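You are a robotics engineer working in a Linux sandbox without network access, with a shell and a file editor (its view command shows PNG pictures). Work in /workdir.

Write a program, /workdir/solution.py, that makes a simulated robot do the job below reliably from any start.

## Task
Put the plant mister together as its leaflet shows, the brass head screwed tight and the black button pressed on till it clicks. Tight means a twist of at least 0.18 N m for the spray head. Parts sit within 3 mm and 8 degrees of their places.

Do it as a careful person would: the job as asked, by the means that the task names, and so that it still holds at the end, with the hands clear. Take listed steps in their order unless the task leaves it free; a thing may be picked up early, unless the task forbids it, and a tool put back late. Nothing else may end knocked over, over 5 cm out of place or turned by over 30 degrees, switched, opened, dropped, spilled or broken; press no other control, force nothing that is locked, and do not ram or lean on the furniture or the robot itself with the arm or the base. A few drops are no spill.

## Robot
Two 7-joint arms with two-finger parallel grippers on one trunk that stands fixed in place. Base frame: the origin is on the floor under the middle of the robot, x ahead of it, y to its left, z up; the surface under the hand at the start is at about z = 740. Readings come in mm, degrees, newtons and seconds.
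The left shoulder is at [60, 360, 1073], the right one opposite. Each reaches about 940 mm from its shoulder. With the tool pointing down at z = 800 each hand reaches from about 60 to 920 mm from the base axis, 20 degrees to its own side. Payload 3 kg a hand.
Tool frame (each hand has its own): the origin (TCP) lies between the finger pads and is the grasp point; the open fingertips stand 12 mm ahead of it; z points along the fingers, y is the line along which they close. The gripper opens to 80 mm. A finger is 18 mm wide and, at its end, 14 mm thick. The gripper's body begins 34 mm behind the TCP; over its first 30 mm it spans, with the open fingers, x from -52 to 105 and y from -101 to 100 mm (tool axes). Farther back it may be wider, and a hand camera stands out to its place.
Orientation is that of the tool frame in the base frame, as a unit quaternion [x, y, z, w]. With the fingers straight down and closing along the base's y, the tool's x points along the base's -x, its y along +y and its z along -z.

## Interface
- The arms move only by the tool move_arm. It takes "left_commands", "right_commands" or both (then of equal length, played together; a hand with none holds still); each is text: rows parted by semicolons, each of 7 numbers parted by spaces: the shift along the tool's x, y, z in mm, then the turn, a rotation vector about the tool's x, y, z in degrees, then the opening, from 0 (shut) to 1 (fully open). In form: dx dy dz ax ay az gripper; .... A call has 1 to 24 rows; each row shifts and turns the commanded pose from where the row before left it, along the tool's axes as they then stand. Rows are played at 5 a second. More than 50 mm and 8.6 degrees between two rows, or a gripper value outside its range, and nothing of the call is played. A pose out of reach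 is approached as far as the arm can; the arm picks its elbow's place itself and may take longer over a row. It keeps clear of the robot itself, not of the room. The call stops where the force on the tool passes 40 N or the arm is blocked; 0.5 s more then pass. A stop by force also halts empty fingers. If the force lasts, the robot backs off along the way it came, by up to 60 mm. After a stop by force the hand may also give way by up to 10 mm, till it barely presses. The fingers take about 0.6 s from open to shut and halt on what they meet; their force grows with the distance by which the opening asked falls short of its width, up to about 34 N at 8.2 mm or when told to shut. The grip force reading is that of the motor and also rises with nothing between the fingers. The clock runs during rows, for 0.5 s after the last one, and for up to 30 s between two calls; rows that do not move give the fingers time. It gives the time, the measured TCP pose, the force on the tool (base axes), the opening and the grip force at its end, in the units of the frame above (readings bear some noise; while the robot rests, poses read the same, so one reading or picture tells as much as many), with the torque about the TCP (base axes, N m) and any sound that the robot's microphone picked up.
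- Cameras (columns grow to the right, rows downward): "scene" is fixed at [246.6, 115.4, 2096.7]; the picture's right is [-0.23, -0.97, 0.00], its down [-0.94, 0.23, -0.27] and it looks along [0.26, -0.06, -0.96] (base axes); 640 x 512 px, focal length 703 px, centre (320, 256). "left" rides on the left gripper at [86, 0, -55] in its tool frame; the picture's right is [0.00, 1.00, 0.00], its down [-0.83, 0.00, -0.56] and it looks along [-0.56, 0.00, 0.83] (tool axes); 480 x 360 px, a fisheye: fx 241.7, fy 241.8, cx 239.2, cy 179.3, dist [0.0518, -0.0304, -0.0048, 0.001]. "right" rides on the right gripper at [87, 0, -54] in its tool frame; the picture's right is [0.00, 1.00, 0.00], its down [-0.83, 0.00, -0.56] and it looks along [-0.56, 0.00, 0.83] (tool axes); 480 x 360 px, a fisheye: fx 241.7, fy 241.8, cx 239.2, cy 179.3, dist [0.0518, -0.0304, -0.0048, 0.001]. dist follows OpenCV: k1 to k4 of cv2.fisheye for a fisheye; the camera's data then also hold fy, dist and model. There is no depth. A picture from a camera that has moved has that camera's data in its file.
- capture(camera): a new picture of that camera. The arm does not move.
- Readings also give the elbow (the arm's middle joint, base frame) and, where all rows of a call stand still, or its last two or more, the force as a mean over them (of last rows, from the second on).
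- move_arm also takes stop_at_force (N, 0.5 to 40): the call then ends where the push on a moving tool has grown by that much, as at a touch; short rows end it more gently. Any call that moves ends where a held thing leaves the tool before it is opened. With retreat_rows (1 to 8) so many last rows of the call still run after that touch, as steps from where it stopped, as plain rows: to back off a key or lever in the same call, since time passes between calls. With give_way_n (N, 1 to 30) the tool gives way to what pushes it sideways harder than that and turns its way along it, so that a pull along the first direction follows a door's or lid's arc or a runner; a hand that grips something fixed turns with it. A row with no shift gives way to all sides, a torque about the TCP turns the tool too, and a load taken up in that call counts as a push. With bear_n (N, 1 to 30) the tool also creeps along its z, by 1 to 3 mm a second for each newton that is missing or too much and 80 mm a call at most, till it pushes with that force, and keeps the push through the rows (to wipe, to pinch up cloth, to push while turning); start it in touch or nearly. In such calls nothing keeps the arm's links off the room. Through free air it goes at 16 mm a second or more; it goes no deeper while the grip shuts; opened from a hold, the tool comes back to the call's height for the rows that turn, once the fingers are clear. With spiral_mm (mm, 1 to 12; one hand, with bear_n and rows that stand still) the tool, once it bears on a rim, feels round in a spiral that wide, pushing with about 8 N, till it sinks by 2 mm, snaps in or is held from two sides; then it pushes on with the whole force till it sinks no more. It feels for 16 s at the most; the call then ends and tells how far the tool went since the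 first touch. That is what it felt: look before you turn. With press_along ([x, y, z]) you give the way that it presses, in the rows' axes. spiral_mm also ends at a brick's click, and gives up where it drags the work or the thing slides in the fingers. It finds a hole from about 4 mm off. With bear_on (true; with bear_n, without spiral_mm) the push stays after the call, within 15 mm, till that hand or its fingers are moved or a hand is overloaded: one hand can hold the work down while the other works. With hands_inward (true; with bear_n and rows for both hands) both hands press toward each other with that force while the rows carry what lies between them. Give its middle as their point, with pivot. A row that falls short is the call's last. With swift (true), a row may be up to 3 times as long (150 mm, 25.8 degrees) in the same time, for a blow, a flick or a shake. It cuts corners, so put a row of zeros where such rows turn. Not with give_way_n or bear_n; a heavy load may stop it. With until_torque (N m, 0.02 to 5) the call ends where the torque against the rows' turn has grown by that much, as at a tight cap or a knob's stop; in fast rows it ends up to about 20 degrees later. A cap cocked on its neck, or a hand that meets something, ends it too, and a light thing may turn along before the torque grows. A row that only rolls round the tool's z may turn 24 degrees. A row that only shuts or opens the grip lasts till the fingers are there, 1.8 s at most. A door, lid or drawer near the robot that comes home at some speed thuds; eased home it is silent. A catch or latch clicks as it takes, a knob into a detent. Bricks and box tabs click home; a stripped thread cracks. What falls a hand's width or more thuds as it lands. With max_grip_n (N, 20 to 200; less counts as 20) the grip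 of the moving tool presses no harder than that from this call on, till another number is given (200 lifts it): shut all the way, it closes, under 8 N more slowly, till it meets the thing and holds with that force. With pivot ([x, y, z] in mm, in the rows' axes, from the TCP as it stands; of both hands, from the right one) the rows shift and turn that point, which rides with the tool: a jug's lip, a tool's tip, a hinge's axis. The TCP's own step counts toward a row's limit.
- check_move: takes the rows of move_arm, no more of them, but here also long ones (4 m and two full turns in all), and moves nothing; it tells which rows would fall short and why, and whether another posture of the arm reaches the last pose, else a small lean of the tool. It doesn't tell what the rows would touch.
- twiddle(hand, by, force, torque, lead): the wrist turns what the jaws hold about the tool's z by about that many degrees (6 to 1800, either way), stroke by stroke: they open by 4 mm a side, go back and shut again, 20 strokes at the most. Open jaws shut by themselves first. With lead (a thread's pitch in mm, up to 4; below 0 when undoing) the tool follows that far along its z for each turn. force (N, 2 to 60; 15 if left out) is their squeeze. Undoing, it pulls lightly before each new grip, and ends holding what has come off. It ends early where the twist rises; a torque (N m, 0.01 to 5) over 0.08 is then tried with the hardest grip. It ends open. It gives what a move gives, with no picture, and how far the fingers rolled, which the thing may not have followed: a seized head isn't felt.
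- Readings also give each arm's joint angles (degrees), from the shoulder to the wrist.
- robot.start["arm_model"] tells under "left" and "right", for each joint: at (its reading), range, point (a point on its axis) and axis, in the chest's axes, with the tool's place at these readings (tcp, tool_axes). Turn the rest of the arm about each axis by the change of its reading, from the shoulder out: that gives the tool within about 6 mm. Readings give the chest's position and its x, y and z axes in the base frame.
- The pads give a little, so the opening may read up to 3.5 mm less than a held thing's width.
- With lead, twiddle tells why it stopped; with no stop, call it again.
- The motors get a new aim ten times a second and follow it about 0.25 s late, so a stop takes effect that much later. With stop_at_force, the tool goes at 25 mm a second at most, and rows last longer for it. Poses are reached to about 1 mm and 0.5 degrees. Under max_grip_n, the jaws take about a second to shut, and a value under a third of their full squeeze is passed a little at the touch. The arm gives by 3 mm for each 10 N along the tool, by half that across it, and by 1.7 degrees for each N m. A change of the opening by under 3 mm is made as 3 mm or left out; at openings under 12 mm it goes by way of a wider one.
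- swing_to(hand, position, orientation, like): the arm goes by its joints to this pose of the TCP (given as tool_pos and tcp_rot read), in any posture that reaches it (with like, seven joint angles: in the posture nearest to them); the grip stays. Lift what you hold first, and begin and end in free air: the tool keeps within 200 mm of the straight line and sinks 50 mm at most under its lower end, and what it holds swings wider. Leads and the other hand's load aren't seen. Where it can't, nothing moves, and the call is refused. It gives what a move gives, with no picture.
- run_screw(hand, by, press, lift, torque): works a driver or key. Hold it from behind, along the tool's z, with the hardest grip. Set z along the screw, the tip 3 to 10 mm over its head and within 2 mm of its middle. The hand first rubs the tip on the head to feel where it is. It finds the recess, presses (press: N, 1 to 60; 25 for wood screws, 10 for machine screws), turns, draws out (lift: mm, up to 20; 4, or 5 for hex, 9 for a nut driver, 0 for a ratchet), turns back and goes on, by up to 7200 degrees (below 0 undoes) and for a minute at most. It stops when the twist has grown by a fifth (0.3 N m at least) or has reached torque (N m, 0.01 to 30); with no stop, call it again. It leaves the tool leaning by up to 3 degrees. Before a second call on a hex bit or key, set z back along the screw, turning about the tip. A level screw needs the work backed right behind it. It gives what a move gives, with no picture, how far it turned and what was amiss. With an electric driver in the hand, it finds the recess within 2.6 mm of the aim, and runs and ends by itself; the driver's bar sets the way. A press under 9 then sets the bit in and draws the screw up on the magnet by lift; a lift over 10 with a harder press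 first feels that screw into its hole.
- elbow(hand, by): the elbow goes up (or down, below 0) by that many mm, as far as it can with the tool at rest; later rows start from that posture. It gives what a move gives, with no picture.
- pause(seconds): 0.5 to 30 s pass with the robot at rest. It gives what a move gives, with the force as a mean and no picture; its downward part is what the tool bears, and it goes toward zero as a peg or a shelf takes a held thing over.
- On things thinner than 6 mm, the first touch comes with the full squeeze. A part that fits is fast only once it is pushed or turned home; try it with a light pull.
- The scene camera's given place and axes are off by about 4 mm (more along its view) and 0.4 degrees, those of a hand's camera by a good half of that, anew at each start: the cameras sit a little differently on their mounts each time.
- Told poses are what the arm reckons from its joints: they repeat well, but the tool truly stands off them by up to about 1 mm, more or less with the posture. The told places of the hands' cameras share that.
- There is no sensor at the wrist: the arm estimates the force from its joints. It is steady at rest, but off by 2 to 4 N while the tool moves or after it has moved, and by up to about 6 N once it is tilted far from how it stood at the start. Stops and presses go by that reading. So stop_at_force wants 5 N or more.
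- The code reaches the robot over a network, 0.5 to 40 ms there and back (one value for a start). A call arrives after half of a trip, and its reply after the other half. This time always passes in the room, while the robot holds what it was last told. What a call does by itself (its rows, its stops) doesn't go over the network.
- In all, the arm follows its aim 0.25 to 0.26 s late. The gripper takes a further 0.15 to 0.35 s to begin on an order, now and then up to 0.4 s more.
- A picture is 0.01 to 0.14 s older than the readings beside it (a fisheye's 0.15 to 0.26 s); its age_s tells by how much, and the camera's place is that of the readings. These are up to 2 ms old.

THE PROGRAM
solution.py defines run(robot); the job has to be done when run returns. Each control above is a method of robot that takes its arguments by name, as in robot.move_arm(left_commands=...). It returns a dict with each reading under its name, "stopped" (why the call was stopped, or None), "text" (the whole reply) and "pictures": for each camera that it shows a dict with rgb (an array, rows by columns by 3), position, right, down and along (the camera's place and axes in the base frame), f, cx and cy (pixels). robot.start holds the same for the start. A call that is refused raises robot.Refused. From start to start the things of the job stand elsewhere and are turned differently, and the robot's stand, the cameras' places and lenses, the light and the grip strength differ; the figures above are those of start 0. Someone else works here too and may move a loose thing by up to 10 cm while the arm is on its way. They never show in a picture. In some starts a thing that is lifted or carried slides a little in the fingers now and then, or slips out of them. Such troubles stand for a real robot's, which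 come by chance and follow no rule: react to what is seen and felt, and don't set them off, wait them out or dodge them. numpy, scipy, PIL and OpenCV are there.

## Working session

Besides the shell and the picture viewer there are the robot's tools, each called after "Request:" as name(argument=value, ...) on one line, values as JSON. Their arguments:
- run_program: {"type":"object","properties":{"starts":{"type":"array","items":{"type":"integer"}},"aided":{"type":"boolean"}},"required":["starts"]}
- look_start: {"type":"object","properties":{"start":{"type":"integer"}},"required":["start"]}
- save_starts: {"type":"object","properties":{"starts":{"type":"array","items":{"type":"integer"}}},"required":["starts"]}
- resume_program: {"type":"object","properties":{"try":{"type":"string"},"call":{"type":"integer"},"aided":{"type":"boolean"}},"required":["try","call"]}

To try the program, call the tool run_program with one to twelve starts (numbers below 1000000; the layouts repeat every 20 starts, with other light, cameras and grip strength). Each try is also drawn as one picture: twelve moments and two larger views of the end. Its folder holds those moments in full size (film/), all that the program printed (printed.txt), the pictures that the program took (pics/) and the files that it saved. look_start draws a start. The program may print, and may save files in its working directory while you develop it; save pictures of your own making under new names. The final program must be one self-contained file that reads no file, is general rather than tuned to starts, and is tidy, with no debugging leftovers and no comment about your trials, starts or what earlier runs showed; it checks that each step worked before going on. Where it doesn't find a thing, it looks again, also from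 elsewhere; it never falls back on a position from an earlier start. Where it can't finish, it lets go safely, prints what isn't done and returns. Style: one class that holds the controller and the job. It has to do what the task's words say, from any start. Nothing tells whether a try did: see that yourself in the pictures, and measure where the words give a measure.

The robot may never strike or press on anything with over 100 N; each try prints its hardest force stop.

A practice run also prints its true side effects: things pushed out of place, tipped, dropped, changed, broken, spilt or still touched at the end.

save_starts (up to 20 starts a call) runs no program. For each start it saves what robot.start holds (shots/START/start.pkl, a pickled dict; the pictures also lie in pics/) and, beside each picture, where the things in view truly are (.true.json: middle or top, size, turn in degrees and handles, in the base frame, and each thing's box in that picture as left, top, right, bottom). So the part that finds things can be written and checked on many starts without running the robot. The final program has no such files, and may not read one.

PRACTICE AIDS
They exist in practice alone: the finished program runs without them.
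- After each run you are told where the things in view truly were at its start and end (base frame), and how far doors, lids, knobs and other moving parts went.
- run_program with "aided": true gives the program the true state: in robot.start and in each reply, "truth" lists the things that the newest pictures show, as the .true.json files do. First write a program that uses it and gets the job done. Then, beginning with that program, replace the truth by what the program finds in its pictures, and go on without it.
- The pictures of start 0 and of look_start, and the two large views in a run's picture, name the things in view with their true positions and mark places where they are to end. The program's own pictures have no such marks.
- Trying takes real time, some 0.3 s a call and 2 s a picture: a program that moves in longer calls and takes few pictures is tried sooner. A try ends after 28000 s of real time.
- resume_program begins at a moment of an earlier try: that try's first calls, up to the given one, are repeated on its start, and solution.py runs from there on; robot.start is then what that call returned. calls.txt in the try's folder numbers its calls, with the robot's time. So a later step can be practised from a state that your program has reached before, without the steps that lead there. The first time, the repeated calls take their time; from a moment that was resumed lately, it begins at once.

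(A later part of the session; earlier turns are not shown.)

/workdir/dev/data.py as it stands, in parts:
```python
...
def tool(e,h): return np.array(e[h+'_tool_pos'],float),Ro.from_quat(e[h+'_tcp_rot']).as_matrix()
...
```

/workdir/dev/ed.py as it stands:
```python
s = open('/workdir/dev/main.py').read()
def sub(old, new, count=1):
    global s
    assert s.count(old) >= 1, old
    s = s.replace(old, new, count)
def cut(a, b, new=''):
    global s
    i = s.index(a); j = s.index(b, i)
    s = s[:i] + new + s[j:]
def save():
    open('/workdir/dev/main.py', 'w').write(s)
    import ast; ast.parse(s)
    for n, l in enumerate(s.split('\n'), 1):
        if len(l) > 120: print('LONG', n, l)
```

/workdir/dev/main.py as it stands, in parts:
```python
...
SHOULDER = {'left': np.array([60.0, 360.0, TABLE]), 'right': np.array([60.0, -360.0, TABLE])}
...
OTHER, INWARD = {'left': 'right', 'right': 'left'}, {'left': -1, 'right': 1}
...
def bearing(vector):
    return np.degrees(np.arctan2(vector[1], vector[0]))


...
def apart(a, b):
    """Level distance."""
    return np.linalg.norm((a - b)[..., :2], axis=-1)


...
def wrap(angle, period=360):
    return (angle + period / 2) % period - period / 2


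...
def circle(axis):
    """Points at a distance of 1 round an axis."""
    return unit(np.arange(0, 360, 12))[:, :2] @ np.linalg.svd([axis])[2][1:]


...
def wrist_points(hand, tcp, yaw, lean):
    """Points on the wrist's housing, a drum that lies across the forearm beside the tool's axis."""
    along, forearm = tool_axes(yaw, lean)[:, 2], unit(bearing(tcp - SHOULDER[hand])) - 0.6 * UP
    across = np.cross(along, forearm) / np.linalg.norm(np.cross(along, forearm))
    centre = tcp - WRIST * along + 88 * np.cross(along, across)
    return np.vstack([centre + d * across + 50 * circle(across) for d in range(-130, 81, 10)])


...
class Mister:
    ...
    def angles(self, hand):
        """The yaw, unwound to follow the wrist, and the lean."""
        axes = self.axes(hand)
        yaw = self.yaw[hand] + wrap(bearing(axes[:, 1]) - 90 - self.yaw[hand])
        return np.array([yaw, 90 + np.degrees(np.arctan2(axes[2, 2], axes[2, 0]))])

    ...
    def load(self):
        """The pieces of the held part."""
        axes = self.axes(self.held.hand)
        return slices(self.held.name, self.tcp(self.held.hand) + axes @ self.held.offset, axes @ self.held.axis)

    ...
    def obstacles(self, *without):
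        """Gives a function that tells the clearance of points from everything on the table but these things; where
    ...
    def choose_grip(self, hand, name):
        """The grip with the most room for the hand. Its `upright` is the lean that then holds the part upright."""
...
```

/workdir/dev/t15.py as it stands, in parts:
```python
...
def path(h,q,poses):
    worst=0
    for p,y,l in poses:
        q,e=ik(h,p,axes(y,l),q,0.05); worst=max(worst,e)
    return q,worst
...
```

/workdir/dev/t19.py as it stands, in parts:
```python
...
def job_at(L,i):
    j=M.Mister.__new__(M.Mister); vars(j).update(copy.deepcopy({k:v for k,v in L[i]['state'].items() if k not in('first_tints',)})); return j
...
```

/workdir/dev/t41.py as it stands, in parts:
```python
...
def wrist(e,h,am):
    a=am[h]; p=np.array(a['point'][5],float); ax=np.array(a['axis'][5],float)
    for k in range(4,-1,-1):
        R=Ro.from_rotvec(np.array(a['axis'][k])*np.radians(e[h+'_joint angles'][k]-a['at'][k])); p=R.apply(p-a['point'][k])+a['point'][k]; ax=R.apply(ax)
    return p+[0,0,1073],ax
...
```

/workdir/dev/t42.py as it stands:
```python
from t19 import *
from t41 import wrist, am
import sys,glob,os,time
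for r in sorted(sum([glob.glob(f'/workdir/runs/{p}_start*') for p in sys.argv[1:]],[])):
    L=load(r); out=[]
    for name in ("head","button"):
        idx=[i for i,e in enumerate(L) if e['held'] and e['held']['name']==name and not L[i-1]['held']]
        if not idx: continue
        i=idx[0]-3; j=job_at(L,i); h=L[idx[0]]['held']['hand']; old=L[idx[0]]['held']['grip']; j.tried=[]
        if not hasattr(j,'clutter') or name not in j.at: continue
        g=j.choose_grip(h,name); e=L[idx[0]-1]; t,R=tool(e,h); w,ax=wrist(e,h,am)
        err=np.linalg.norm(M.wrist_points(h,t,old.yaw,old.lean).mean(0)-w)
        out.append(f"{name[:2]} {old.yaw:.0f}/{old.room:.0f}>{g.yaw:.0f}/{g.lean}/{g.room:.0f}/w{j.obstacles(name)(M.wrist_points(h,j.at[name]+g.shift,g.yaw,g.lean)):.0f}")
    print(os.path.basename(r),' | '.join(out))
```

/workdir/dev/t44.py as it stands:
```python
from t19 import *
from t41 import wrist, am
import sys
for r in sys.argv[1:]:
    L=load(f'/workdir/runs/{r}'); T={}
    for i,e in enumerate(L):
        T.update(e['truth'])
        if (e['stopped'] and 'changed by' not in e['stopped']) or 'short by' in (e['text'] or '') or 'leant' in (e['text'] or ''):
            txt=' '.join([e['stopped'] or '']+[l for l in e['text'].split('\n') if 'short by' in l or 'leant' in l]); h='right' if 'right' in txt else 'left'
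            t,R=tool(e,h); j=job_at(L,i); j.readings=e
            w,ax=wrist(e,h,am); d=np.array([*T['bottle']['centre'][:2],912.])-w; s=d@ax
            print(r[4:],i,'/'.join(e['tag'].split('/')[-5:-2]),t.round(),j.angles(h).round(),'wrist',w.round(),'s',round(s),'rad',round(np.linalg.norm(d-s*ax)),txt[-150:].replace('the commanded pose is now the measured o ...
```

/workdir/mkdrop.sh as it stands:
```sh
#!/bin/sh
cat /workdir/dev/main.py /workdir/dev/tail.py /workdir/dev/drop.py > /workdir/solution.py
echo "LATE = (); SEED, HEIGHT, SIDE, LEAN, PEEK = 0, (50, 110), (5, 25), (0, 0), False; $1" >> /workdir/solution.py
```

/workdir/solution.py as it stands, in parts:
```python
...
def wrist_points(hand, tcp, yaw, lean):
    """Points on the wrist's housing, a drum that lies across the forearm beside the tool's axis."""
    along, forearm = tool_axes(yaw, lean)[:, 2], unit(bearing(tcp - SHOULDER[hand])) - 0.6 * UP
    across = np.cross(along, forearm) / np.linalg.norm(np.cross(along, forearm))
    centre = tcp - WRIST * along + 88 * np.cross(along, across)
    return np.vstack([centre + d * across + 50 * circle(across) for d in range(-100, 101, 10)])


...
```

```bash
cd /workdir/dev; sed -i 's/^    L=load(r); out=\[\]/    if not os.path.exists(r+"\/log.pkl"): continue\n    L=load(r); out=[]/' t42.py; python3 t42.py 048 054 055 043 > /tmp/new.txt; sed -i 's/range(-130, 81, 10)/range(-100, 101, 10)/' main.py;  python3 t42.py 048 054 055 043 > /tmp/old.txt; sed -i 's/range(-100, 101, 10)\])/range(-130, 81, 10)])/' main.py; grep -n "range(-130" main.py; wc -l /tmp/new.txt; diff /tmp/old.txt /tmp/new.txt | grep '^[<>]' | sort -k2,2 -s
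```

```text
137:    return np.vstack([centre + d * across + 50 * circle(across) for d in range(-130, 81, 10)])
34 /tmp/new.txt
< 043_start1 he 13/30>13/0/30/w30 | bu 4/30>4/0/30/w25
> 043_start1 he 13/30>13/0/30/w30 | bu 4/30>4/0/30/w30
< 043_start18 he -36/19>-36/0/19/w15 | bu 7/30>7/0/30/w30
> 043_start18 he -36/19>-36/0/19/w30 | bu 7/30>7/0/30/w30
< 048_start70 he 41/30>41/0/30/w26 | bu 23/19>23/-20/18/w8
> 048_start70 he 41/30>41/0/30/w30 | bu 23/19>23/-20/18/w8
< 048_start71 he -27/23>-26/0/22/w30 | bu 15/22>15/12/22/w30
> 048_start71 he -27/23>-26/0/22/w20 | bu 15/22>15/12/22/w30
< 048_start80 he 54/30>50/0/30/w27 | bu -10/20>-10/0/19/w10
> 048_start80 he 54/30>50/0/30/w30 | bu -10/20>-10/0/19/w29
< 048_start81 he 13/30>13/0/30/w30 | bu 4/30>4/0/30/w27
> 048_start81 he 13/30>13/0/30/w30 | bu 4/30>4/0/30/w30
< 048_start9 he -26/30>-26/0/30/w30 | bu 22/22>21/12/23/w20
> 048_start9 he -26/30>-26/0/30/w30 | bu 22/22>121/0/23/w19
< 054_start0 he 50/30>50/0/30/w30 | bu -14/20>-10/0/20/w18
> 054_start0 he 50/30>50/0/30/w30 | bu -14/20>-10/0/20/w30
< 054_start1 he 15/30>11/-20/30/w30 | bu 4/30>4/0/30/w24
> 054_start1 he 15/30>11/-20/30/w30 | bu 4/30>4/0/30/w30
< 054_start2 he -17/24>-21/0/27/w30 | bu 2/16>2/0/17/w4
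> 054_start2 he -17/24>-21/0/27/w29 | bu 2/16>2/0/17/w4
< 054_start5 he -20/30>-20/0/30/w30
> 054_start5 he -20/30>-20/0/30/w10
< 054_start7 he -50/10>-98/0/30/w17 | bu 11/30>11/0/30/w30
> 054_start7 he -50/10>-98/0/30/w20 | bu 11/30>11/0/30/w30
< 054_start9 he -10/30>-26/0/30/w30 | bu 122/22>121/0/22/w4
> 054_start9 he -10/30>-26/0/30/w30 | bu 122/22>121/0/22/w19
< 055_start10 he 41/30>41/0/30/w26 | bu -69/9>-73/12/7/w23
> 055_start10 he 41/30>41/0/30/w30 | bu -69/9>-73/12/7/w23
< 055_start11 he -26/26>-27/0/27/w30 | bu 19/23>23/0/28/w4
> 055_start11 he -26/26>-27/0/27/w21 | bu 19/23>23/0/28/w4
< 055_start13 he 8/30>8/0/30/w30 | bu 10/30>10/0/30/w21
> 055_start13 he 8/30>8/0/30/w11 | bu 10/30>10/0/30/w21
< 055_start5 he -20/30>-20/0/30/w30 | bu 7/22>7/0/23/w30
> 055_start5 he -20/30>-20/0/30/w10 | bu 7/22>7/0/23/w30
< 055_start7 he -0/19>-0/0/20/w23 | bu 11/30>11/0/30/w30
> 055_start7 he -0/19>-0/0/20/w30 | bu 11/30>11/0/30/w30
```

```bash
cd /workdir/dev; python3 - <<'E'
from t19 import *
L=load('/workdir/runs/055_start10'); j=job_at(L,239); c=j.obstacles('head'); j.tried=[]
print(c(M.wrist_points('right',np.array([826,-25,762.]),-4,-20)))
for k in range(4):
    g=j.choose_grip('right','head'); print(round(g.yaw),g.lean,round(g.room),round(c(M.wrist_points('right',j.at['head']+g.shift,g.yaw,g.lean))),round(g.cost)); j.tried.append(g)
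L=load('/workdir/runs/055_start7'); j=job_at(L,281); c=j.obstacles('head')
print(c(M.wrist_points('right',np.array([702,-16,755.]),133,52)))
E
python3 t43.py 054 055 | cut -c1-140
```

```text
-52.085404978277666
44 -20 -19 3 49
44 -20 -19 3 61
20 -20 5 -37 63
4 -20 14 -48 65
-7.483470185174497
054_start0 141 head right lean -15.0>52 at [693. -91.] (520,100) y150 w30 (520,100) y175 w30 2.0s
054_start1 198 head left lean -30>52 at [682.  30.] (680,20) y-109 w-3 (700,20) y-133 w30 0.4s
054_start6 142 head right lean -15.0>52 at [472. -74.] (700,-140) y149 w18 (500,200) y182 w30 0.9s
054_start6 173 head right lean -15.0>52 at [ 685. -175.] (700,-160) y122 w-76 (500,-220) y123 w30 1.5s
054_start7 187 head right lean 0>52 at [ 574. -320.] (500,220) y133 w30 (500,220) y183 w30 2.5s
054_start7 237 head right lean -30>52 at [ 679. -256.] (500,220) y133 w30 (520,220) y182 w30 2.5s
055_start11 142 head right lean -30>52 at [ 707. -257.] (660,-260) y114 w2 (660,-240) y141 w30 0.6s
055_start12 140 head right lean -30>52 at [ 598. -119.] (500,-260) y143 w21 (500,-140) y157 w30 0.4s
055_start14 145 head right lean -30>52 at [ 659. -238.] (660,-240) y91 w-65 (520,-240) y120 w30 1.2s
055_start14 176 head right lean -30>52 at [ 538. -231.] (540,-240) y144 w30 (520,-240) y120 w30 0.3s
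055_start7 158 head right lean 0>52 at [ 721. -283.] (500,220) y133 w30 (520,220) y182 w30 2.4s
055_start7 189 head right lean 0>52 at [708. -24.] (500,220) y133 w30 (520,220) y182 w30 2.3s
055_start7 219 head right lean 0>52 at [714. -24.] (500,220) y133 w30 (520,220) y182 w30 2.3s
055_start7 249 head right lean 0>52 at [712. -26.] (500,220) y133 w30 (520,220) y182 w30 2.3s
055_start7 278 head right lean 0>52 at [713. -23.] (500,220) y133 w30 (520,220) y182 w30 2.3s
35 20
```

```bash
cd /workdir; cat >> dev/drop.py <<'E'
E
./mkdrop.sh "DROPS=['head','button']; HEIGHT=(40,90); SIDE=(10,50); LEAN=(-20,20); SEED=12; PEEK=False"
```

```text
(no output)
```

Request:
run_program(starts=[7,10,13,17,18,19,9,6], aided=true)

```text
start 7: the program ran to its end; ended at 974 s after 533 calls; force stops 0; side effects: none; picture: runs/056_start7/film.png
truly, at the start (base frame, mm): mister bottle middle [598.0, -101.0, 797.0], turned 15.0 degrees; pump barrel middle [519.0, 89.0, 807.0], turned -67.0 degrees; pump spring middle [536.0, 43.0, 788.0], turned -67.0 degrees; pump plunger middle [555.0, -3.0, 793.0], turned -67.0 degrees; spray head middle [640.0, -324.0, 756.0], turned 3.0 degrees; thumb button middle [711.0, -131.0, 748.0], turned -47.0 degrees; corner post middle [487.0, -460.0, 819.0], turned 0.0 degrees; corner post middle [487.0, -510.0, 819.0], turned -90.0 degrees; clear pane middle [637.0, -469.0, 803.0], turned 0.0 degrees; clear pane middle [637.0, -513.0, 803.0], turned 0.0 degrees; corner post middle [487.0, -560.0, 819.0], turned -90.0 degrees; clear pane middle [637.0, -557.0, 803.0], turned 0.0 degrees; post holder middle [487.0, -535.0, 753.0], turned -90.0 degrees; corner post middle [487.0, -610.0, 819.0], turned -180.0 degrees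; pane holder middle [637.0, -535.0, 753.0], turned -90.0 degrees; clear pane middle [637.0, -601.0, 803.0], turned 0.0 degrees
truly, at the end (base frame, mm): mister bottle middle [537.0, -161.0, 797.0], turned 12.0 degrees; pump barrel middle [537.0, -162.0, 811.0], turned -76.0 degrees; pump plunger middle [538.0, -162.0, 881.0], turned -76.0 degrees; spray head middle [626.0, -419.0, 756.0], turned 37.0 degrees; thumb button middle [711.0, -131.0, 748.0], turned -47.0 degrees; corner post middle [487.0, -460.0, 819.0], turned 0.0 degrees; corner post middle [487.0, -510.0, 819.0], turned -90.0 degrees; corner post middle [487.0, -560.0, 819.0], turned -90.0 degrees; corner post middle [487.0, -610.0, 819.0], turned -180.0 degrees; post holder middle [487.0, -535.0, 753.0], turned -90.0 degrees; clear pane middle [641.0, -470.0, 803.0], turned -1.0 degrees; clear pane middle [639.0, -521.0, 803.0], turned -1.0 degrees; clear pane middle [638.0, -561.0, 803.0], turned -1.0 degrees; clear pane middle [638.0, -605.0, 803.0], turned -1.0 degrees; pane holder middle [639.0, -539.0, 753.0], turned -91.0 degrees
Trying again: head dropped.
Trying again: the fingers shut to 19 mm on the head.
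Trying again: the right hand was stopped: stopped in row 10 (right hand): the force on the tool changed by as much as was asked; the commanded pose now lies on the row's line, as far along as the tool got.
Trying again: the right hand was stopped: stopped in row 10 (right hand): the force on the tool changed by as much as was asked; the commanded pose now lies on the row's line, as far along as the tool got.
Trying again: the right hand was stopped: stopped in row 10 (right hand): the force on the tool changed by as much as was asked; the commanded pose now lies on the row's line, as far along as the tool got.
Trying again: the right hand was stopped: stopped in row 10 (right hand): the force on the tool changed by as much as was asked; the commanded pose now lies on the row's line, as far along as the tool got.
Trying again: the right hand was stopped: stopped in row 11 (right hand): the force on the tool changed by as much as was asked; the commanded pose now lies on the row's line, as far along as the tool got.
Trying again: the right hand was stopped: stopped in row 6 (right hand): the force on the tool changed by as much as was asked; the commanded pose now lies on the row's line, as far along as the tool got.
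Trying again: the right hand was stopped: stopped in row 11 (right hand): the force on the tool changed by as much as was asked; the commanded pose now lies on the row's line, as far along as the tool got.
Trying again: the right hand was stopped: stopped in row 11 (right hand): the force on the tool changed by as much as was asked; the commanded pose now lies on the row's line, as far along as the tool got.
Trying again: the right hand was stopped: stopped in row 6 (right hand): the force on the tool changed by as much as was asked; the commanded pose now lies on the row's line, as far along as the tool got.
Stopped: the right hand was stopped: stopped in row 6 (right hand): the force on the tool changed by as much as was asked; the commanded pose now lies on the row's line, as far along as the tool got. Not done: the head put on, the head screwed tight, the button clicked on.

start 10: the program ran to its end; ended at 369 s after 249 calls; force stops 0; side effects: none; picture: runs/056_start10/film.png
truly, at the start (base frame, mm): mister bottle middle [670.0, 92.0, 797.0], turned 178.0 degrees; pump barrel middle [593.0, 268.0, 807.0], turned -64.0 degrees; pump spring middle [614.0, 223.0, 788.0], turned -64.0 degrees; pump plunger middle [636.0, 178.0, 793.0], turned -64.0 degrees; spray head middle [733.0, -164.0, 756.0], turned 79.0 degrees; thumb button middle [756.0, -10.0, 748.0], turned -79.0 degrees; corner post middle [587.0, -310.0, 819.0], turned 0.0 degrees; corner post middle [587.0, -360.0, 819.0], turned -90.0 degrees; corner post middle [587.0, -410.0, 819.0], turned -90.0 degrees; clear pane middle [737.0, -319.0, 803.0], turned 0.0 degrees; post holder middle [587.0, -385.0, 753.0], turned -90.0 degrees; corner post middle [587.0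, -460.0, 819.0], turned 180.0 degrees; clear pane middle [737.0, -363.0, 803.0], turned 0.0 degrees; clear pane middle [737.0, -407.0, 803.0], turned 0.0 degrees; pump parts holder middle [614.0, 223.0, 761.0], turned -64.0 degrees; pane holder middle [737.0, -385.0, 753.0], turned -90.0 degrees
truly, at the end (base frame, mm): mister bottle middle [599.0, 20.0, 797.0], turned 175.0 degrees; pump plunger middle [599.0, 20.0, 881.0], turned -69.0 degrees; spray head middle [591.0, 12.0, 868.0], turned 45.0 degrees; thumb button middle [600.0, 20.0, 911.0], turned -127.0 degrees; corner post middle [587.0, -460.0, 819.0], turned 180.0 degrees; corner post middle [587.0, -410.0, 819.0], turned -90.0 degrees; corner post middle [587.0, -360.0, 819.0], turned -90.0 degrees; corner post middle [587.0, -310.0, 819.0], turned 0.0 degrees; post holder middle [587.0, -385.0, 753.0], turned -90.0 degrees; clear pane middle [737.0, -451.0, 803.0], turned 0.0 degrees; clear pane middle [737.0, -407.0, 803.0], turned 0.0 degrees; clear pane middle [737.0, -363.0, 803.0], turned 0.0 degrees
Trying again: head dropped.
Trying again: button dropped.
The mister is put together.

start 13: the program ran to its end; ended at 435 s after 287 calls; force stops 0; side effects: none; picture: runs/056_start13/film.png
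truly, at the start (base frame, mm): mister bottle middle [611.0, -92.0, 797.0], turned 124.0 degrees; pump barrel middle [780.0, 151.0, 807.0], turned -109.0 degrees; pump spring middle [763.0, 105.0, 788.0], turned -109.0 degrees; pump plunger middle [747.0, 57.0, 793.0], turned -109.0 degrees; spray head middle [786.0, -256.0, 756.0], turned 15.0 degrees; thumb button middle [774.0, -132.0, 748.0], turned 98.0 degrees; pump parts holder middle [763.0, 105.0, 761.0], turned -109.0 degrees; corner post middle [587.0, -460.0, 819.0], turned 0.0 degrees; mister leaflet middle [971.0, -5.0, 873.0], turned -85.0 degrees; corner post middle [587.0, -510.0, 819.0], turned -90.0 degrees; clear pane middle [737.0, -469.0, 803.0], turned 0.0 degrees; corner post middle [587.0, -560.0, 819.0], turned -90.0 degrees; clear pane middle [737.0, -513.0, 803.0], turned 0.0 degrees
truly, at the end (base frame, mm): mister bottle middle [611.0, -92.0, 797.0], turned 124.0 degrees; pump plunger middle [611.0, -93.0, 881.0], turned -116.0 degrees; spray head middle [604.0, -101.0, 868.0], turned 52.0 degrees; thumb button middle [611.0, -93.0, 911.0], turned 99.0 degrees; corner post middle [587.0, -460.0, 819.0], turned 0.0 degrees; corner post middle [587.0, -510.0, 819.0], turned -90.0 degrees; corner post middle [587.0, -560.0, 819.0], turned -90.0 degrees; corner post middle [587.0, -610.0, 819.0], turned 180.0 degrees; post holder middle [587.0, -535.0, 753.0], turned -90.0 degrees; clear pane middle [737.0, -469.0, 803.0], turned 0.0 degrees; clear pane middle [737.0, -513.0, 803.0], turned 0.0 degrees; clear pane middle [737.0, -557.0, 803.0], turned 0.0 degrees
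Trying again: head dropped.
Trying again: button dropped.
Trying again: the right hand fell 86 mm short.
The mister is put together.

start 17: the program ran to its end; ended at 799 s after 448 calls; force stops 0; side effects: none; picture: runs/056_start17/film.png
truly, at the start (base frame, mm): mister bottle middle [630.0, 21.0, 797.0], turned 145.0 degrees; pump barrel middle [666.0, 222.0, 807.0], turned -90.0 degrees; pump spring middle [665.0, 173.0, 788.0], turned -90.0 degrees; pump plunger middle [665.0, 123.0, 793.0], turned -90.0 degrees; spray head middle [591.0, -155.0, 756.0], turned 54.0 degrees; thumb button middle [555.0, -4.0, 748.0], turned 27.0 degrees; clear pane middle [637.0, -419.0, 803.0], turned 0.0 degrees; corner post middle [487.0, -410.0, 819.0], turned 0.0 degrees; clear pane middle [637.0, -463.0, 803.0], turned 0.0 degrees; pump parts holder middle [665.0, 173.0, 761.0], turned -90.0 degrees; mister leaflet middle [876.0, -19.0, 873.0], turned -87.0 degrees; corner post middle [487.0, -460.0, 819.0], turned -90.0 degrees; clear pane middle [637.0, -507.0, 803.0], turned 0.0 degrees; corner post middle [487.0, -510.0, 819.0], turned -90.0 degrees; pane holder middle [637.0, -485.0, 753.0], turned -90.0 degrees; clear pane middle [637.0, -551.0, 803.0], turned 0.0 degrees
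truly, at the end (base frame, mm): mister bottle middle [637.0, 28.0, 797.0], turned 147.0 degrees; pump plunger middle [637.0, 27.0, 881.0], turned -120.0 degrees; spray head middle [647.0, 33.0, 868.0], turned -151.0 degrees; thumb button middle [637.0, 27.0, 911.0], turned 148.0 degrees; corner post middle [487.0, -460.0, 819.0], turned -90.0 degrees; corner post middle [487.0, -510.0, 819.0], turned -90.0 degrees; corner post middle [487.0, -410.0, 819.0], turned 0.0 degrees; corner post middle [487.0, -560.0, 819.0], turned -180.0 degrees; post holder middle [487.0, -485.0, 753.0], turned -90.0 degrees; clear pane middle [637.0, -463.0, 803.0], turned 0.0 degrees; clear pane middle [637.0, -507.0, 803.0], turned 0.0 degrees; clear pane middle [637.0, -419.0, 803.0], turned 0.0 degrees; clear pane middle [637.0, -551.0, 803.0], turned 0.0 degrees; pane holder middle [637.0, -485.0, 753.0], turned -90.0 degrees
Trying again: head dropped.
Trying again: button dropped.
Trying again: the left hand was stopped: stopped in row 6 (left hand): the force on the tool changed by as much as was asked; the commanded pose now lies on the row's line, as far along as the tool got.
Trying again: the left hand was stopped: stopped in row 5 (left hand): the force on the tool changed by as much as was asked; the commanded pose now lies on the row's line, as far along as the tool got.
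Trying again: the left hand was stopped: stopped in row 5 (left hand): the force on the tool changed by as much as was asked; the commanded pose now lies on the row's line, as far along as the tool got.
Trying again: the left hand was stopped: stopped in row 5 (left hand): the force on the tool changed by as much as was asked; the commanded pose now lies on the row's line, as far along as the tool got.
The mister is put together.

start 18: the program ran to its end; ended at 864 s after 539 calls; force stops 1, the hardest at 40 N; side effects: none; picture: runs/056_start18/film.png
truly, at the start (base frame, mm): mister bottle middle [699.0, 241.0, 797.0], turned -89.0 degrees; pump barrel middle [602.0, 214.0, 807.0], turned -87.0 degrees; pump spring middle [603.0, 165.0, 788.0], turned -87.0 degrees; pump plunger middle [605.0, 115.0, 793.0], turned -87.0 degrees; spray head middle [641.0, 47.0, 756.0], turned 1.0 degrees; thumb button middle [703.0, -295.0, 748.0], turned 118.0 degrees; pump parts holder middle [603.0, 165.0, 761.0], turned -87.0 degrees; corner post middle [537.0, -410.0, 819.0], turned 0.0 degrees
truly, at the end (base frame, mm): mister bottle middle [499.0, 0.0, 797.0], turned -102.0 degrees; pump plunger middle [500.0, 0.0, 881.0], turned -98.0 degrees; spray head middle [508.0, 6.0, 868.0], turned -145.0 degrees; thumb button middle [500.0, 0.0, 911.0], turned 44.0 degrees; corner post middle [537.0, -460.0, 819.0], turned -90.0 degrees; corner post middle [537.0, -510.0, 819.0], turned -90.0 degrees; corner post middle [537.0, -410.0, 819.0], turned 0.0 degrees; corner post middle [537.0, -560.0, 819.0], turned -180.0 degrees; post holder middle [537.0, -485.0, 753.0], turned -90.0 degrees; clear pane middle [687.0, -463.0, 803.0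], turned 0.0 degrees; clear pane middle [687.0, -507.0, 803.0], turned 0.0 degrees; clear pane middle [687.0, -419.0, 803.0], turned 0.0 degrees; clear pane middle [687.0, -551.0, 803.0], turned 0.0 degrees; pane holder middle [687.0, -485.0, 753.0], turned -90.0 degrees
Trying again: head dropped.
Trying again: the left hand was stopped: stopped in row 2 (left hand): the arm was blocked (forearm on something outside); the commanded pose is now the measured one.
Trying again: the head does not come to rest where the hand can take it.
Trying again: button dropped.
The mister is put together.

start 19: the program ran to its end; ended at 485 s after 315 calls; force stops 0; side effects: none; picture: runs/056_start19/film.png
truly, at the start (base frame, mm): mister bottle middle [701.0, -335.0, 797.0], turned 27.0 degrees; pump barrel middle [665.0, 38.0, 807.0], turned -72.0 degrees; pump spring middle [678.0, -9.0, 788.0], turned -72.0 degrees; pump plunger middle [694.0, -57.0, 793.0], turned -72.0 degrees; spray head middle [773.0, 71.0, 756.0], turned 100.0 degrees; thumb button middle [683.0, -183.0, 748.0], turned 83.0 degrees; corner post middle [587.0, -460.0, 819.0], turned 0.0 degrees; corner post middle [587.0, -510.0, 819.0], turned -90.0 degrees; corner post middle [587.0, -560.0, 819.0], turned -90.0 degrees; corner post middle [587.0, -610.0, 819.0], turned 180.0 degrees; post holder middle [587.0, -535.0, 753.0], turned -90.0 degrees; clear pane middle [737.0, -469.0, 803.0], turned 0.0 degrees; pump parts holder middle [678.0, -9.0, 761.0], turned -72.0 degrees; clear pane middle [737.0, -513.0, 803.0], turned 0.0 degrees; clear pane middle [737.0, -557.0, 803.0], turned 0.0 degrees; pane holder middle [737.0, -535.0, 753.0], turned -90.0 degrees
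truly, at the end (base frame, mm): mister bottle middle [539.0, -180.0, 797.0], turned 87.0 degrees; pump plunger middle [540.0, -181.0, 881.0], turned -75.0 degrees; spray head middle [545.0, -190.0, 868.0], turned 119.0 degrees; thumb button middle [540.0, -181.0, 911.0], turned -117.0 degrees; corner post middle [587.0, -460.0, 819.0], turned 0.0 degrees; corner post middle [587.0, -510.0, 819.0], turned -90.0 degrees; corner post middle [587.0, -560.0, 819.0], turned -90.0 degrees; corner post middle [587.0, -610.0, 819.0], turned 180.0 degrees; post holder middle [587.0, -535.0, 753.0], turned -90.0 degrees; clear pane middle [737.0, -469.0, 803.0], turned 0.0 degrees; clear pane middle [737.0, -513.0, 803.0], turned 0.0 degrees; clear pane middle [737.0, -557.0, 803.0], turned 0.0 degrees
Trying again: head dropped.
Trying again: button dropped.
The mister is put together.

start 9: the program ran to its end; ended at 475 s after 302 calls; force stops 0; side effects: none; picture: runs/056_start9/film.png
truly, at the start (base frame, mm): mister bottle middle [654.0, -205.0, 797.0], turned -36.0 degrees; pump barrel middle [507.0, 82.0, 807.0], turned -114.0 degrees; pump spring middle [486.0, 37.0, 788.0], turned -114.0 degrees; pump plunger middle [466.0, -8.0, 793.0], turned -114.0 degrees; spray head middle [594.0, -298.0, 756.0], turned -28.0 degrees; thumb button middle [614.0, 7.0, 748.0], turned -119.0 degrees; corner post middle [487.0, -460.0, 819.0], turned 0.0 degrees; corner post middle [487.0, -510.0, 819.0], turned -90.0 degrees; corner post middle [487.0, -560.0, 819.0], turned -90.0 degrees; clear pane middle [637.0, -469.0, 803.0], turned 0.0 degrees; clear pane middle [637.0, -513.0, 803.0], turned 0.0 degrees; corner post middle [487.0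, -610.0, 819.0], turned -180.0 degrees; clear pane middle [637.0, -557.0, 803.0], turned 0.0 degrees; clear pane middle [637.0, -601.0, 803.0], turned 0.0 degrees; post holder middle [487.0, -535.0, 753.0], turned -90.0 degrees; pane holder middle [637.0, -535.0, 753.0], turned -90.0 degrees
truly, at the end (base frame, mm): mister bottle middle [579.0, -139.0, 797.0], turned -31.0 degrees; pump plunger middle [579.0, -140.0, 881.0], turned -123.0 degrees; spray head middle [589.0, -135.0, 868.0], turned -156.0 degrees; thumb button middle [579.0, -140.0, 911.0], turned -117.0 degrees; corner post middle [487.0, -460.0, 819.0], turned 0.0 degrees; corner post middle [487.0, -510.0, 819.0], turned -90.0 degrees; corner post middle [487.0, -560.0, 819.0], turned -90.0 degrees; corner post middle [487.0, -610.0, 819.0], turned -180.0 degrees; post holder middle [487.0, -535.0, 753.0], turned -90.0 degrees; clear pane middle [637.0, -469.0, 803.0], turned 0.0 degrees; clear pane middle [637.0, -513.0, 803.0], turned 0.0 degrees; clear pane middle [637.0, -557.0, 803.0], turned 0.0 degrees; clear pane middle [637.0, -601.0, 803.0], turned 0.0 degrees; pane holder middle [637.0, -535.0, 753.0], turned -90.0 degrees
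Trying again: head dropped.
Trying again: button dropped.
The mister is put together.

start 6: the program ran to its end; ended at 560 s after 347 calls; force stops 0; side effects: none; picture: runs/056_start6/film.png
truly, at the start (base frame, mm): mister bottle middle [500.0, -18.0, 797.0], turned 111.0 degrees; pump barrel middle [648.0, 117.0, 807.0], turned -113.0 degrees; pump spring middle [628.0, 72.0, 788.0], turned -113.0 degrees; pump plunger middle [608.0, 26.0, 793.0], turned -113.0 degrees; spray head middle [534.0, -124.0, 756.0], turned -167.0 degrees; thumb button middle [593.0, -258.0, 748.0], turned 31.0 degrees; clear pane middle [637.0, -469.0, 803.0], turned 0.0 degrees; corner post middle [487.0, -460.0, 819.0], turned 0.0 degrees; pump parts holder middle [628.0, 72.0, 761.0], turned -113.0 degrees; clear pane middle [637.0, -513.0, 803.0], turned 0.0 degrees; corner post middle [487.0, -510.0, 819.0], turned -90.0 degrees; mister leaflet middle [896.0, -92.0, 873.0], turned -82.0 degrees; clear pane middle [637.0, -557.0, 803.0], turned 0.0 degrees; corner post middle [487.0, -560.0, 819.0], turned -90.0 degrees; pane holder middle [637.0, -535.0, 753.0], turned -90.0 degrees; clear pane middle [637.0, -601.0, 803.0], turned 0.0 degrees
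truly, at the end (base frame, mm): mister bottle middle [500.0, -18.0, 797.0], turned 111.0 degrees; pump plunger middle [501.0, -18.0, 881.0], turned -118.0 degrees; spray head middle [511.0, -14.0, 868.0], turned -164.0 degrees; thumb button middle [501.0, -18.0, 911.0], turned 150.0 degrees; corner post middle [487.0, -460.0, 819.0], turned 0.0 degrees; corner post middle [487.0, -510.0, 819.0], turned -90.0 degrees; corner post middle [487.0, -560.0, 819.0], turned -90.0 degrees; corner post middle [487.0, -610.0, 819.0], turned -180.0 degrees; post holder middle [487.0, -535.0, 753.0], turned -90.0 degrees; clear pane middle [637.0, -469.0, 803.0], turned 0.0 degrees; clear pane middle [637.0, -513.0, 803.0], turned 0.0 degrees; clear pane middle [637.0, -557.0, 803.0], turned 0.0 degrees; clear pane middle [637.0, -601.0, 803.0], turned 0.0 degrees; pane holder middle [637.0, -535.0, 753.0], turned -90.0 degrees
Trying again: head dropped.
Trying again: button dropped.
Trying again: the button is not where it seemed to be.
The mister is put together.
```

```bash
cd /workdir; for s in 18 7; do echo == $s; grep -E "find|grip|aim|lowered" runs/056_start$s/dev.txt | grep -E "head" | sed -e 's/inhand err.*//' -e 's/err \[.*\] at/at/' | cut -c1-120 | grep -v "find head 4"; done;  for s in 13 17; do echo == $s; grep -E "find|grip" runs/056_start$s/dev.txt | grep -E "button" | sed -e 's/inhand err.*//' -e 's/err \[.*\] at/at/' | cut -c1-80 | grep -v "find button 4"; done; cd dev; python3 t44.py 056_start{18,13,17}
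```

```text
== 18
158 find head 3 True tilt 107 b 163 true 107 at [675.  -1. 754.]
158 grip left head yaw -17 lean -15.0 upright None release 52 w 37 room 30
198 find head 3 True tilt 107 b 162 true 107 at [675.  -1. 754.]
198 grip left head yaw -198 lean 0 upright None release 0 w 37 room 30
229 find head 3 True tilt 107 b 172 true 107 at [689.  -9. 754.]
229 grip right head yaw 172 lean 0 upright None release 0 w 37 room 30
257 find head 3 True tilt 107 b -155 true 107 at [692. -26. 754.]
257 grip right head yaw 205 lean 0 upright None release 0 w 37 room 19
286 find head 3 True tilt 107 b -153 true 107 at [697. -33. 754.]
286 grip right head yaw 207 lean 0 upright None release 0 w 37 room 26
314 find head 3 True tilt 180 b 0 true 180 at [686. -35. 756.]
314 grip right head yaw 90 lean -30 upright None release 52 w 37 room 30
360 find head 3 True tilt 107 b -42 true 107 at [ 629. -165.  754.]
360 grip right head yaw 138 lean -30 upright None release 52 w 37 room 22
390 find head 3 True tilt 0 b 0 true 0 at [ 598. -172.  756.]
390 grip right head yaw 11 lean 0 upright 0 release None w 36 room 30
400 aim head err [ 2.1 -0.2] 
403 lowered head calls 3 stops 0
== 7
151 find head 3 True tilt 107 b 136 true 107 at [ 617. -418.  754.]
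151 grip right head yaw 46 lean 45 upright None release 45 w 32 room -145
193 find head 3 True tilt 180 b 0 true 180 at [ 626. -419.  756.]
193 grip right head yaw 83 lean 0 upright None release 52 w 37 room -87
229 find head 3 True tilt 180 b 0 true 180 at [ 626. -419.  756.]
229 grip right head yaw 83 lean 0 upright None release 52 w 37 room -87
267 find head 3 True tilt 180 b 0 true 180 at [ 626. -419.  756.]
267 grip right head yaw 98 lean 0 upright None release 52 w 37 room -99
305 find head 3 True tilt 180 b 0 true 180 at [ 626. -419.  756.]
305 grip right head yaw 83 lean 0 upright None release 52 w 37 room -87
342 find head 3 True tilt 180 b 0 true 180 at [ 626. -419.  756.]
342 grip right head yaw 98 lean 0 upright None release 52 w 37 room -99
379 find head 3 True tilt 180 b 0 true 180 at [ 626. -419.  756.]
379 grip right head yaw 98 lean -15.0 upright None release 52 w 37 room -114
415 find head 3 True tilt 180 b 0 true 180 at [ 626. -419.  756.]
415 grip right head yaw 83 lean 0 upright None release 52 w 37 room -87
451 find head 3 True tilt 180 b 0 true 180 at [ 626. -419.  756.]
451 grip right head yaw 98 lean 0 upright None release 52 w 37 room -99
489 find head 3 True tilt 180 b 0 true 180 at [ 626. -419.  756.]
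489 grip right head yaw 98 lean -15.0 upright None release 52 w 37 room -114
524 find head 3 True tilt 180 b 0 true 180 at [ 626. -419.  756.]
524 grip right head yaw 83 lean -15.0 upright None release 52 w 37 room -114
== 13
265 find button 3 True tilt 0 b 0 true 0 at [ 722. -130.  748.] 0.80:-0.05 0.80:
265 grip right button yaw 15 lean 12 upright 12 release None w 24 room 22
== 17
266 find button 3 True tilt 0 b 0 true 0 at [596.   9. 748.] 0.94:-0.12 0.95:-0.
266 grip left button yaw 23 lean -20 upright -20 release None w 24 room -68
304 find button 3 True tilt 0 b 0 true 0 at [596.   9. 748.] 0.93:-0.12 0.95:-0.
304 grip left button yaw 7 lean -20 upright -20 release None w 24 room -72
343 find button 3 True tilt 0 b 0 true 0 at [596.   9. 748.] 0.94:-0.20 0.95:-0.
343 grip left button yaw -13 lean 0 upright 0 release None w 24 room -96
381 find button 3 True tilt 0 b 0 true 0 at [596.   9. 748.] 0.94:-0.18 0.95:-0.
381 grip left button yaw 55 lean 0 upright 0 release None w 24 room -96
419 find button 3 True tilt 0 b 0 true 0 at [596.   9. 748.] 0.93:-0.16 0.95:-0.
419 grip left button yaw -129 lean 12 upright 12 release None w 24 room -82
start18 27 stand_bottle/take/pick [699. 241. 848.] [-7.  0.] wrist [ 612.  258. 1055.] s 0 rad 167 n row 1 (left hand): the force on the tool passed its limit at 40 N (the readings are from after the stop); 
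start18 161 take/pick/pick [687.   7. 782.] [-17. -15.] wrist [562.  63. 960.] s -87 rad 52  the left forearm leant on something, up to 12 N
start18 162 take/pick/pick [688.   5. 782.] [-17. -15.] wrist [561.  62. 959.] s -86 rad 51  the left forearm leant on something, up to 19 N
start18 163 take/pick/pick [691.   3. 784.] [-17. -16.] wrist [562.  61. 959.] s -85 rad 51  hand): the arm was blocked (forearm on something outside);  the left forearm leant on something, up to 46 N
start18 164  [691.   2. 784.] [-17. -16.] wrist [562.  61. 959.] s -85 rad 52  the left forearm leant on something, up to 10 N
start18 165  [691.   3. 784.] [-17. -16.] wrist [562.  60. 959.] s -85 rad 52  the left forearm leant on something, up to 10 N
start18 166 clear_hands/park/travel [ 690.    5. 1008.] [-17. -16.] wrist [ 563.   64. 1183.] s -101 rad 267  the left forearm leant on something, up to 7 N
start18 496 fit_on/take/lay_out [ 621. -219.  760.] [144.  52.] wrist [ 420. -155.  839.] s 87 rad 167 hand): the arm was blocked (forearm on something outside);  the right forearm leant on something, up to 42 N
start18 497 take/lay_out/set_down [ 621. -219.  760.] [144.  52.] wrist [ 420. -155.  839.] s 87 rad 167  the right forearm leant on something, up to 16 N
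start18 498 lay_out/set_down/let_go [ 621. -220.  804.] [144.  52.] wrist [ 421. -153.  884.] s 113 rad 131  the right forearm leant on something, up to 16 N
start13 130 fit_on/fit_on/aim [ 822. -208.  812.] [6. 8.] wrist [ 764. -221. 1028.] s 156 rad 172  right hand out of reach, approached as far as the arm can: row 4 (row 4: the arm is stretched; short by 3.0 m
start13 134 clear_hands/park/travel [ 821. -208.  940.] [6. 7.] wrist [ 761. -223. 1157.] s 155 rad 275  right hand out of reach, approached as far as the arm can: row 4 (row 4: the arm is stretched; short by 30.0 
start13 231 clear_hands/park/travel [ 761. -126.  903.] [ 9. 18.] wrist [ 744. -143. 1127.] s 78 rad 246  right hand out of reach, approached as far as the arm can: row 3 (row 3: the arm is stretched; short by 36.0 
start13 232 clear_hands/park/travel [ 759. -127.  924.] [ 9. 18.] wrist [ 741. -142. 1148.] s 78 rad 263  right hand out of reach, approached as far as the arm can: row 1 (row 1: the arm is stretched; short by 12.0 
start13 234 clear_hands/park/travel [ 757. -127.  954.] [ 9. 17.] wrist [ 738. -145. 1177.] s 76 rad 289  right hand out of reach, approached as far as the arm can: row 2 (row 2: the arm is stretched; short by 29.0 
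```

```bash
cd /workdir/dev; python3 - <<'E'
from ed import *
sub('''    """Points on the wrist's housing, a drum that lies across the forearm beside the tool's axis."""''',
    '''    """Points on the wrist's housing, a drum beside the tool's axis that lies across the forearm, more of it inward."""''')
sub('''    return np.vstack([centre + d * across + 50 * circle(across) for d in range(-130, 81, 10)])''',
    '''    return np.vstack([centre - d * INWARD[hand] * across + 50 * circle(across) for d in range(-70, 121, 10)])''')
save()
E
cat > t45.py <<'E'
from t19 import *
from t41 import wrist, am
import sys,glob,os
for r in sorted(sum([glob.glob(f'/workdir/runs/{p}_start*') for p in sys.argv[1:]],[])):
    if not os.path.exists(r+'/log.pkl'): continue
    L=load(r)
    for i,e in enumerate(L):
        if e['tag'].endswith('set_down/glide') and e['held']:
            h=e['held']['hand']; t,R=tool(e,h); j=job_at(L,i); j.readings=e; yaw,lean=j.angles(h)
            if lean<40: continue
            w,ax=wrist(e,h,am); ax=ax*M.INWARD[h]
            true=min((w+d*ax+50*M.circle(ax))[:,2].min() for d in (-70,120))
            print(os.path.basename(r),h[0],'turn',round(M.wrap(yaw-M.bearing(t-M.SHOULDER[h]))*M.INWARD[h]),'r',round(M.apart(t,M.SHOULDER[h])),'lean',round(lean),'true low',round(true-740),'model',round(M.wrist_points(h,t,yaw,lean)[:,2].min()-740),'elbow z',round(e[h+'_elbow'][2]),'LEANT' if 'leant' in e['text'] else '')
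E
python3 t45.py '04[0-8]' '05[4-6]' | sort -k4,4n
```

```text
054_start7 r turn 80 r 629 lean 52 true low 85 model 58 elbow z 1180 
055_start7 l turn 80 r 660 lean 52 true low 85 model 67 elbow z 1158 
055_start7 l turn 80 r 661 lean 52 true low 64 model 60 elbow z 1130 
043_start1 r turn 105 r 646 lean 52 true low 53 model 41 elbow z 1160 
043_start1 r turn 105 r 646 lean 52 true low 84 model 40 elbow z 1210 
043_start18 r turn 105 r 558 lean 52 true low 102 model 40 elbow z 1254 
043_start18 r turn 105 r 558 lean 52 true low 23 model 40 elbow z 1118 
044_start15 r turn 105 r 612 lean 52 true low 101 model 39 elbow z 1198 
044_start15 r turn 105 r 612 lean 52 true low 102 model 40 elbow z 1220 
054_start1 l turn 105 r 725 lean 52 true low 21 model 40 elbow z 1061 
054_start1 l turn 105 r 725 lean 52 true low 41 model 46 elbow z 1104 
054_start3 l turn 105 r 637 lean 52 true low 47 model 40 elbow z 1152 
054_start3 r turn 105 r 538 lean 52 true low 117 model 47 elbow z 1273 
054_start4 r turn 105 r 607 lean 52 true low 105 model 41 elbow z 1214 
055_start14 r turn 105 r 475 lean 52 true low 131 model 45 elbow z 1259 
055_start5 l turn 105 r 694 lean 52 true low 85 model 41 elbow z 1171 
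055_start7 r turn 105 r 724 lean 52 true low 65 model 44 elbow z 1149 
055_start7 r turn 105 r 725 lean 52 true low 36 model 44 elbow z 1096 
055_start7 r turn 105 r 725 lean 52 true low 52 model 45 elbow z 1128 
055_start7 r turn 105 r 725 lean 52 true low 73 model 43 elbow z 1157 
055_start7 r turn 105 r 728 lean 52 true low 33 model 51 elbow z 1072 LEANT
056_start19 r turn 105 r 568 lean 52 true low 33 model 42 elbow z 1135 
056_start6 r turn 105 r 461 lean 52 true low -1 model 40 elbow z 1053 
056_start6 r turn 105 r 461 lean 52 true low -1 model 40 elbow z 1055 
056_start6 r turn 105 r 462 lean 52 true low 1 model 41 elbow z 1063 
044_start18 r turn 106 r 568 lean 89 true low 96 model 30 elbow z 1239 
040_start80 r turn 130 r 622 lean 52 true low 83 model 24 elbow z 1169 
054_start0 r turn 130 r 650 lean 52 true low 98 model 25 elbow z 1238 
054_start2 r turn 130 r 608 lean 52 true low -14 model 24 elbow z 1042 
054_start2 r turn 130 r 609 lean 52 true low -12 model 27 elbow z 1069 
054_start6 r turn 130 r 670 lean 52 true low 94 model 25 elbow z 1218 
054_start6 r turn 130 r 670 lean 52 true low 97 model 30 elbow z 1230 
055_start11 r turn 130 r 617 lean 52 true low 88 model 24 elbow z 1204 
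055_start12 r turn 130 r 450 lean 52 true low 116 model 26 elbow z 1256 
055_start12 r turn 130 r 491 lean 52 true low 63 model 29 elbow z 1136 
055_start13 r turn 130 r 493 lean 52 true low 142 model 24 elbow z 1282 
055_start13 r turn 130 r 494 lean 52 true low 123 model 28 elbow z 1287 
055_start15 r turn 130 r 576 lean 52 true low 112 model 29 elbow z 1267 
055_start15 r turn 130 r 576 lean 52 true low 118 model 23 elbow z 1265 
055_start2 r turn 130 r 609 lean 52 true low 90 model 24 elbow z 1208 
056_start13 r turn 130 r 510 lean 52 true low 127 model 26 elbow z 1296 
056_start17 r turn 130 r 594 lean 52 true low 97 model 29 elbow z 1221 
056_start17 r turn 130 r 595 lean 52 true low 97 model 24 elbow z 1233 
056_start18 r turn 130 r 568 lean 52 true low 118 model 25 elbow z 1275 
056_start18 r turn 130 r 570 lean 52 true low 116 model 29 elbow z 1275 
056_start18 r turn 130 r 578 lean 52 true low 83 model 23 elbow z 1151 
056_start18 r turn 130 r 579 lean 52 true low -11 model 29 elbow z 1095 LEANT
056_start19 r turn 130 r 569 lean 52 true low 121 model 24 elbow z 1268 
056_start9 r turn 130 r 451 lean 52 true low 115 model 23 elbow z 1258 
056_start9 r turn 130 r 451 lean 52 true low 156 model 36 elbow z 1315 
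```

```bash
cd /workdir/dev; python3 - <<'E'
from t19 import *
for r in ('056_start6','054_start2','056_start18','056_start9'):
    L=load('/workdir/runs/'+r)
    for i,e in enumerate(L):
        if e['tag'].endswith('set_down/glide') and e['held'] and 'lay_out' in e['tag']:
            h=e['held']['hand']; j=job_at(L,i); j.readings=e
            if j.angles(h)[1]<40: continue
            print(r,i,[round(L[k][h+'_elbow'][2]) for k in range(i-8,i+1)], 'ey',[round(L[k][h+'_elbow'][1]) for k in (i-4,i-2,i)],e[h+'_joint angles'])
E
```

```text
056_start6 146 [1396, 1212, 1212, 1197, 1197, 1212, 1152, 1034, 1063] ey [-58, -69, -38] [-67.8, -83.8, 122.4, 135.6, 51.4, 28.6, -104.4]
056_start6 275 [1396, 1225, 1226, 1207, 1207, 1230, 1189, 1037, 1053] ey [-66, -87, -40] [-66.6, -85.6, 122.3, 135.7, 54.8, 29.4, -106.6]
056_start6 304 [1376, 1270, 1269, 1256, 1256, 1271, 1275, 1068, 1055] ey [-165, -167, -40] [-66.7, -85.4, 122.3, 135.6, 54.3, 29.5, -106.2]
054_start2 240 [1364, 1331, 1317, 1317, 1383, 1268, 1203, 1093, 1069] ey [-455, -105, -43] [115.4, 82.1, -54.3, 117.9, 58.0, 3.6, -136.1]
054_start2 269 [1272, 1270, 1174, 1164, 1164, 1201, 1205, 1083, 1042] ey [-83, -92, -47] [118.2, 87.3, -56.5, 115.8, 69.0, 8.8, -142.6]
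056_start18 324 [1297, 1189, 1189, 1176, 1177, 1188, 1203, 1291, 1275] ey [-369, -461, -287] [11.9, 37.6, 14.6, 122.8, -108.4, 50.7, -28.5]
056_start18 370 [1317, 1216, 1217, 1204, 1204, 1216, 1220, 1291, 1275] ey [-429, -432, -238] [29.5, 37.3, -3.4, 121.8, -103.1, 41.6, -25.8]
056_start18 467 [1248, 1246, 1222, 1222, 1267, 1253, 1243, 1181, 1151] ey [-429, -389, -68] [80.0, 68.5, -60.7, 124.7, -49.8, -2.9, -44.3]
056_start18 496 [1322, 1225, 1224, 1212, 1213, 1228, 1232, 1109, 1095] ey [-229, -229, -45] [86.5, 76.7, -51.1, 124.5, 53.6, -2.2, -132.4]
056_start9 164 [1257, 1257, 1247, 1245, 1283, 1366, 1342, 1333, 1315] ey [-372, -366, -223] [46.7, 28.3, -22.0, 141.5, -107.4, 37.9, -10.2]
056_start9 194 [1385, 1281, 1267, 1268, 1292, 1287, 1278, 1312, 1258] ey [-483, -488, -446] [147.5, -45.6, -128.4, 144.5, -123.5, 77.5, -25.9]
```

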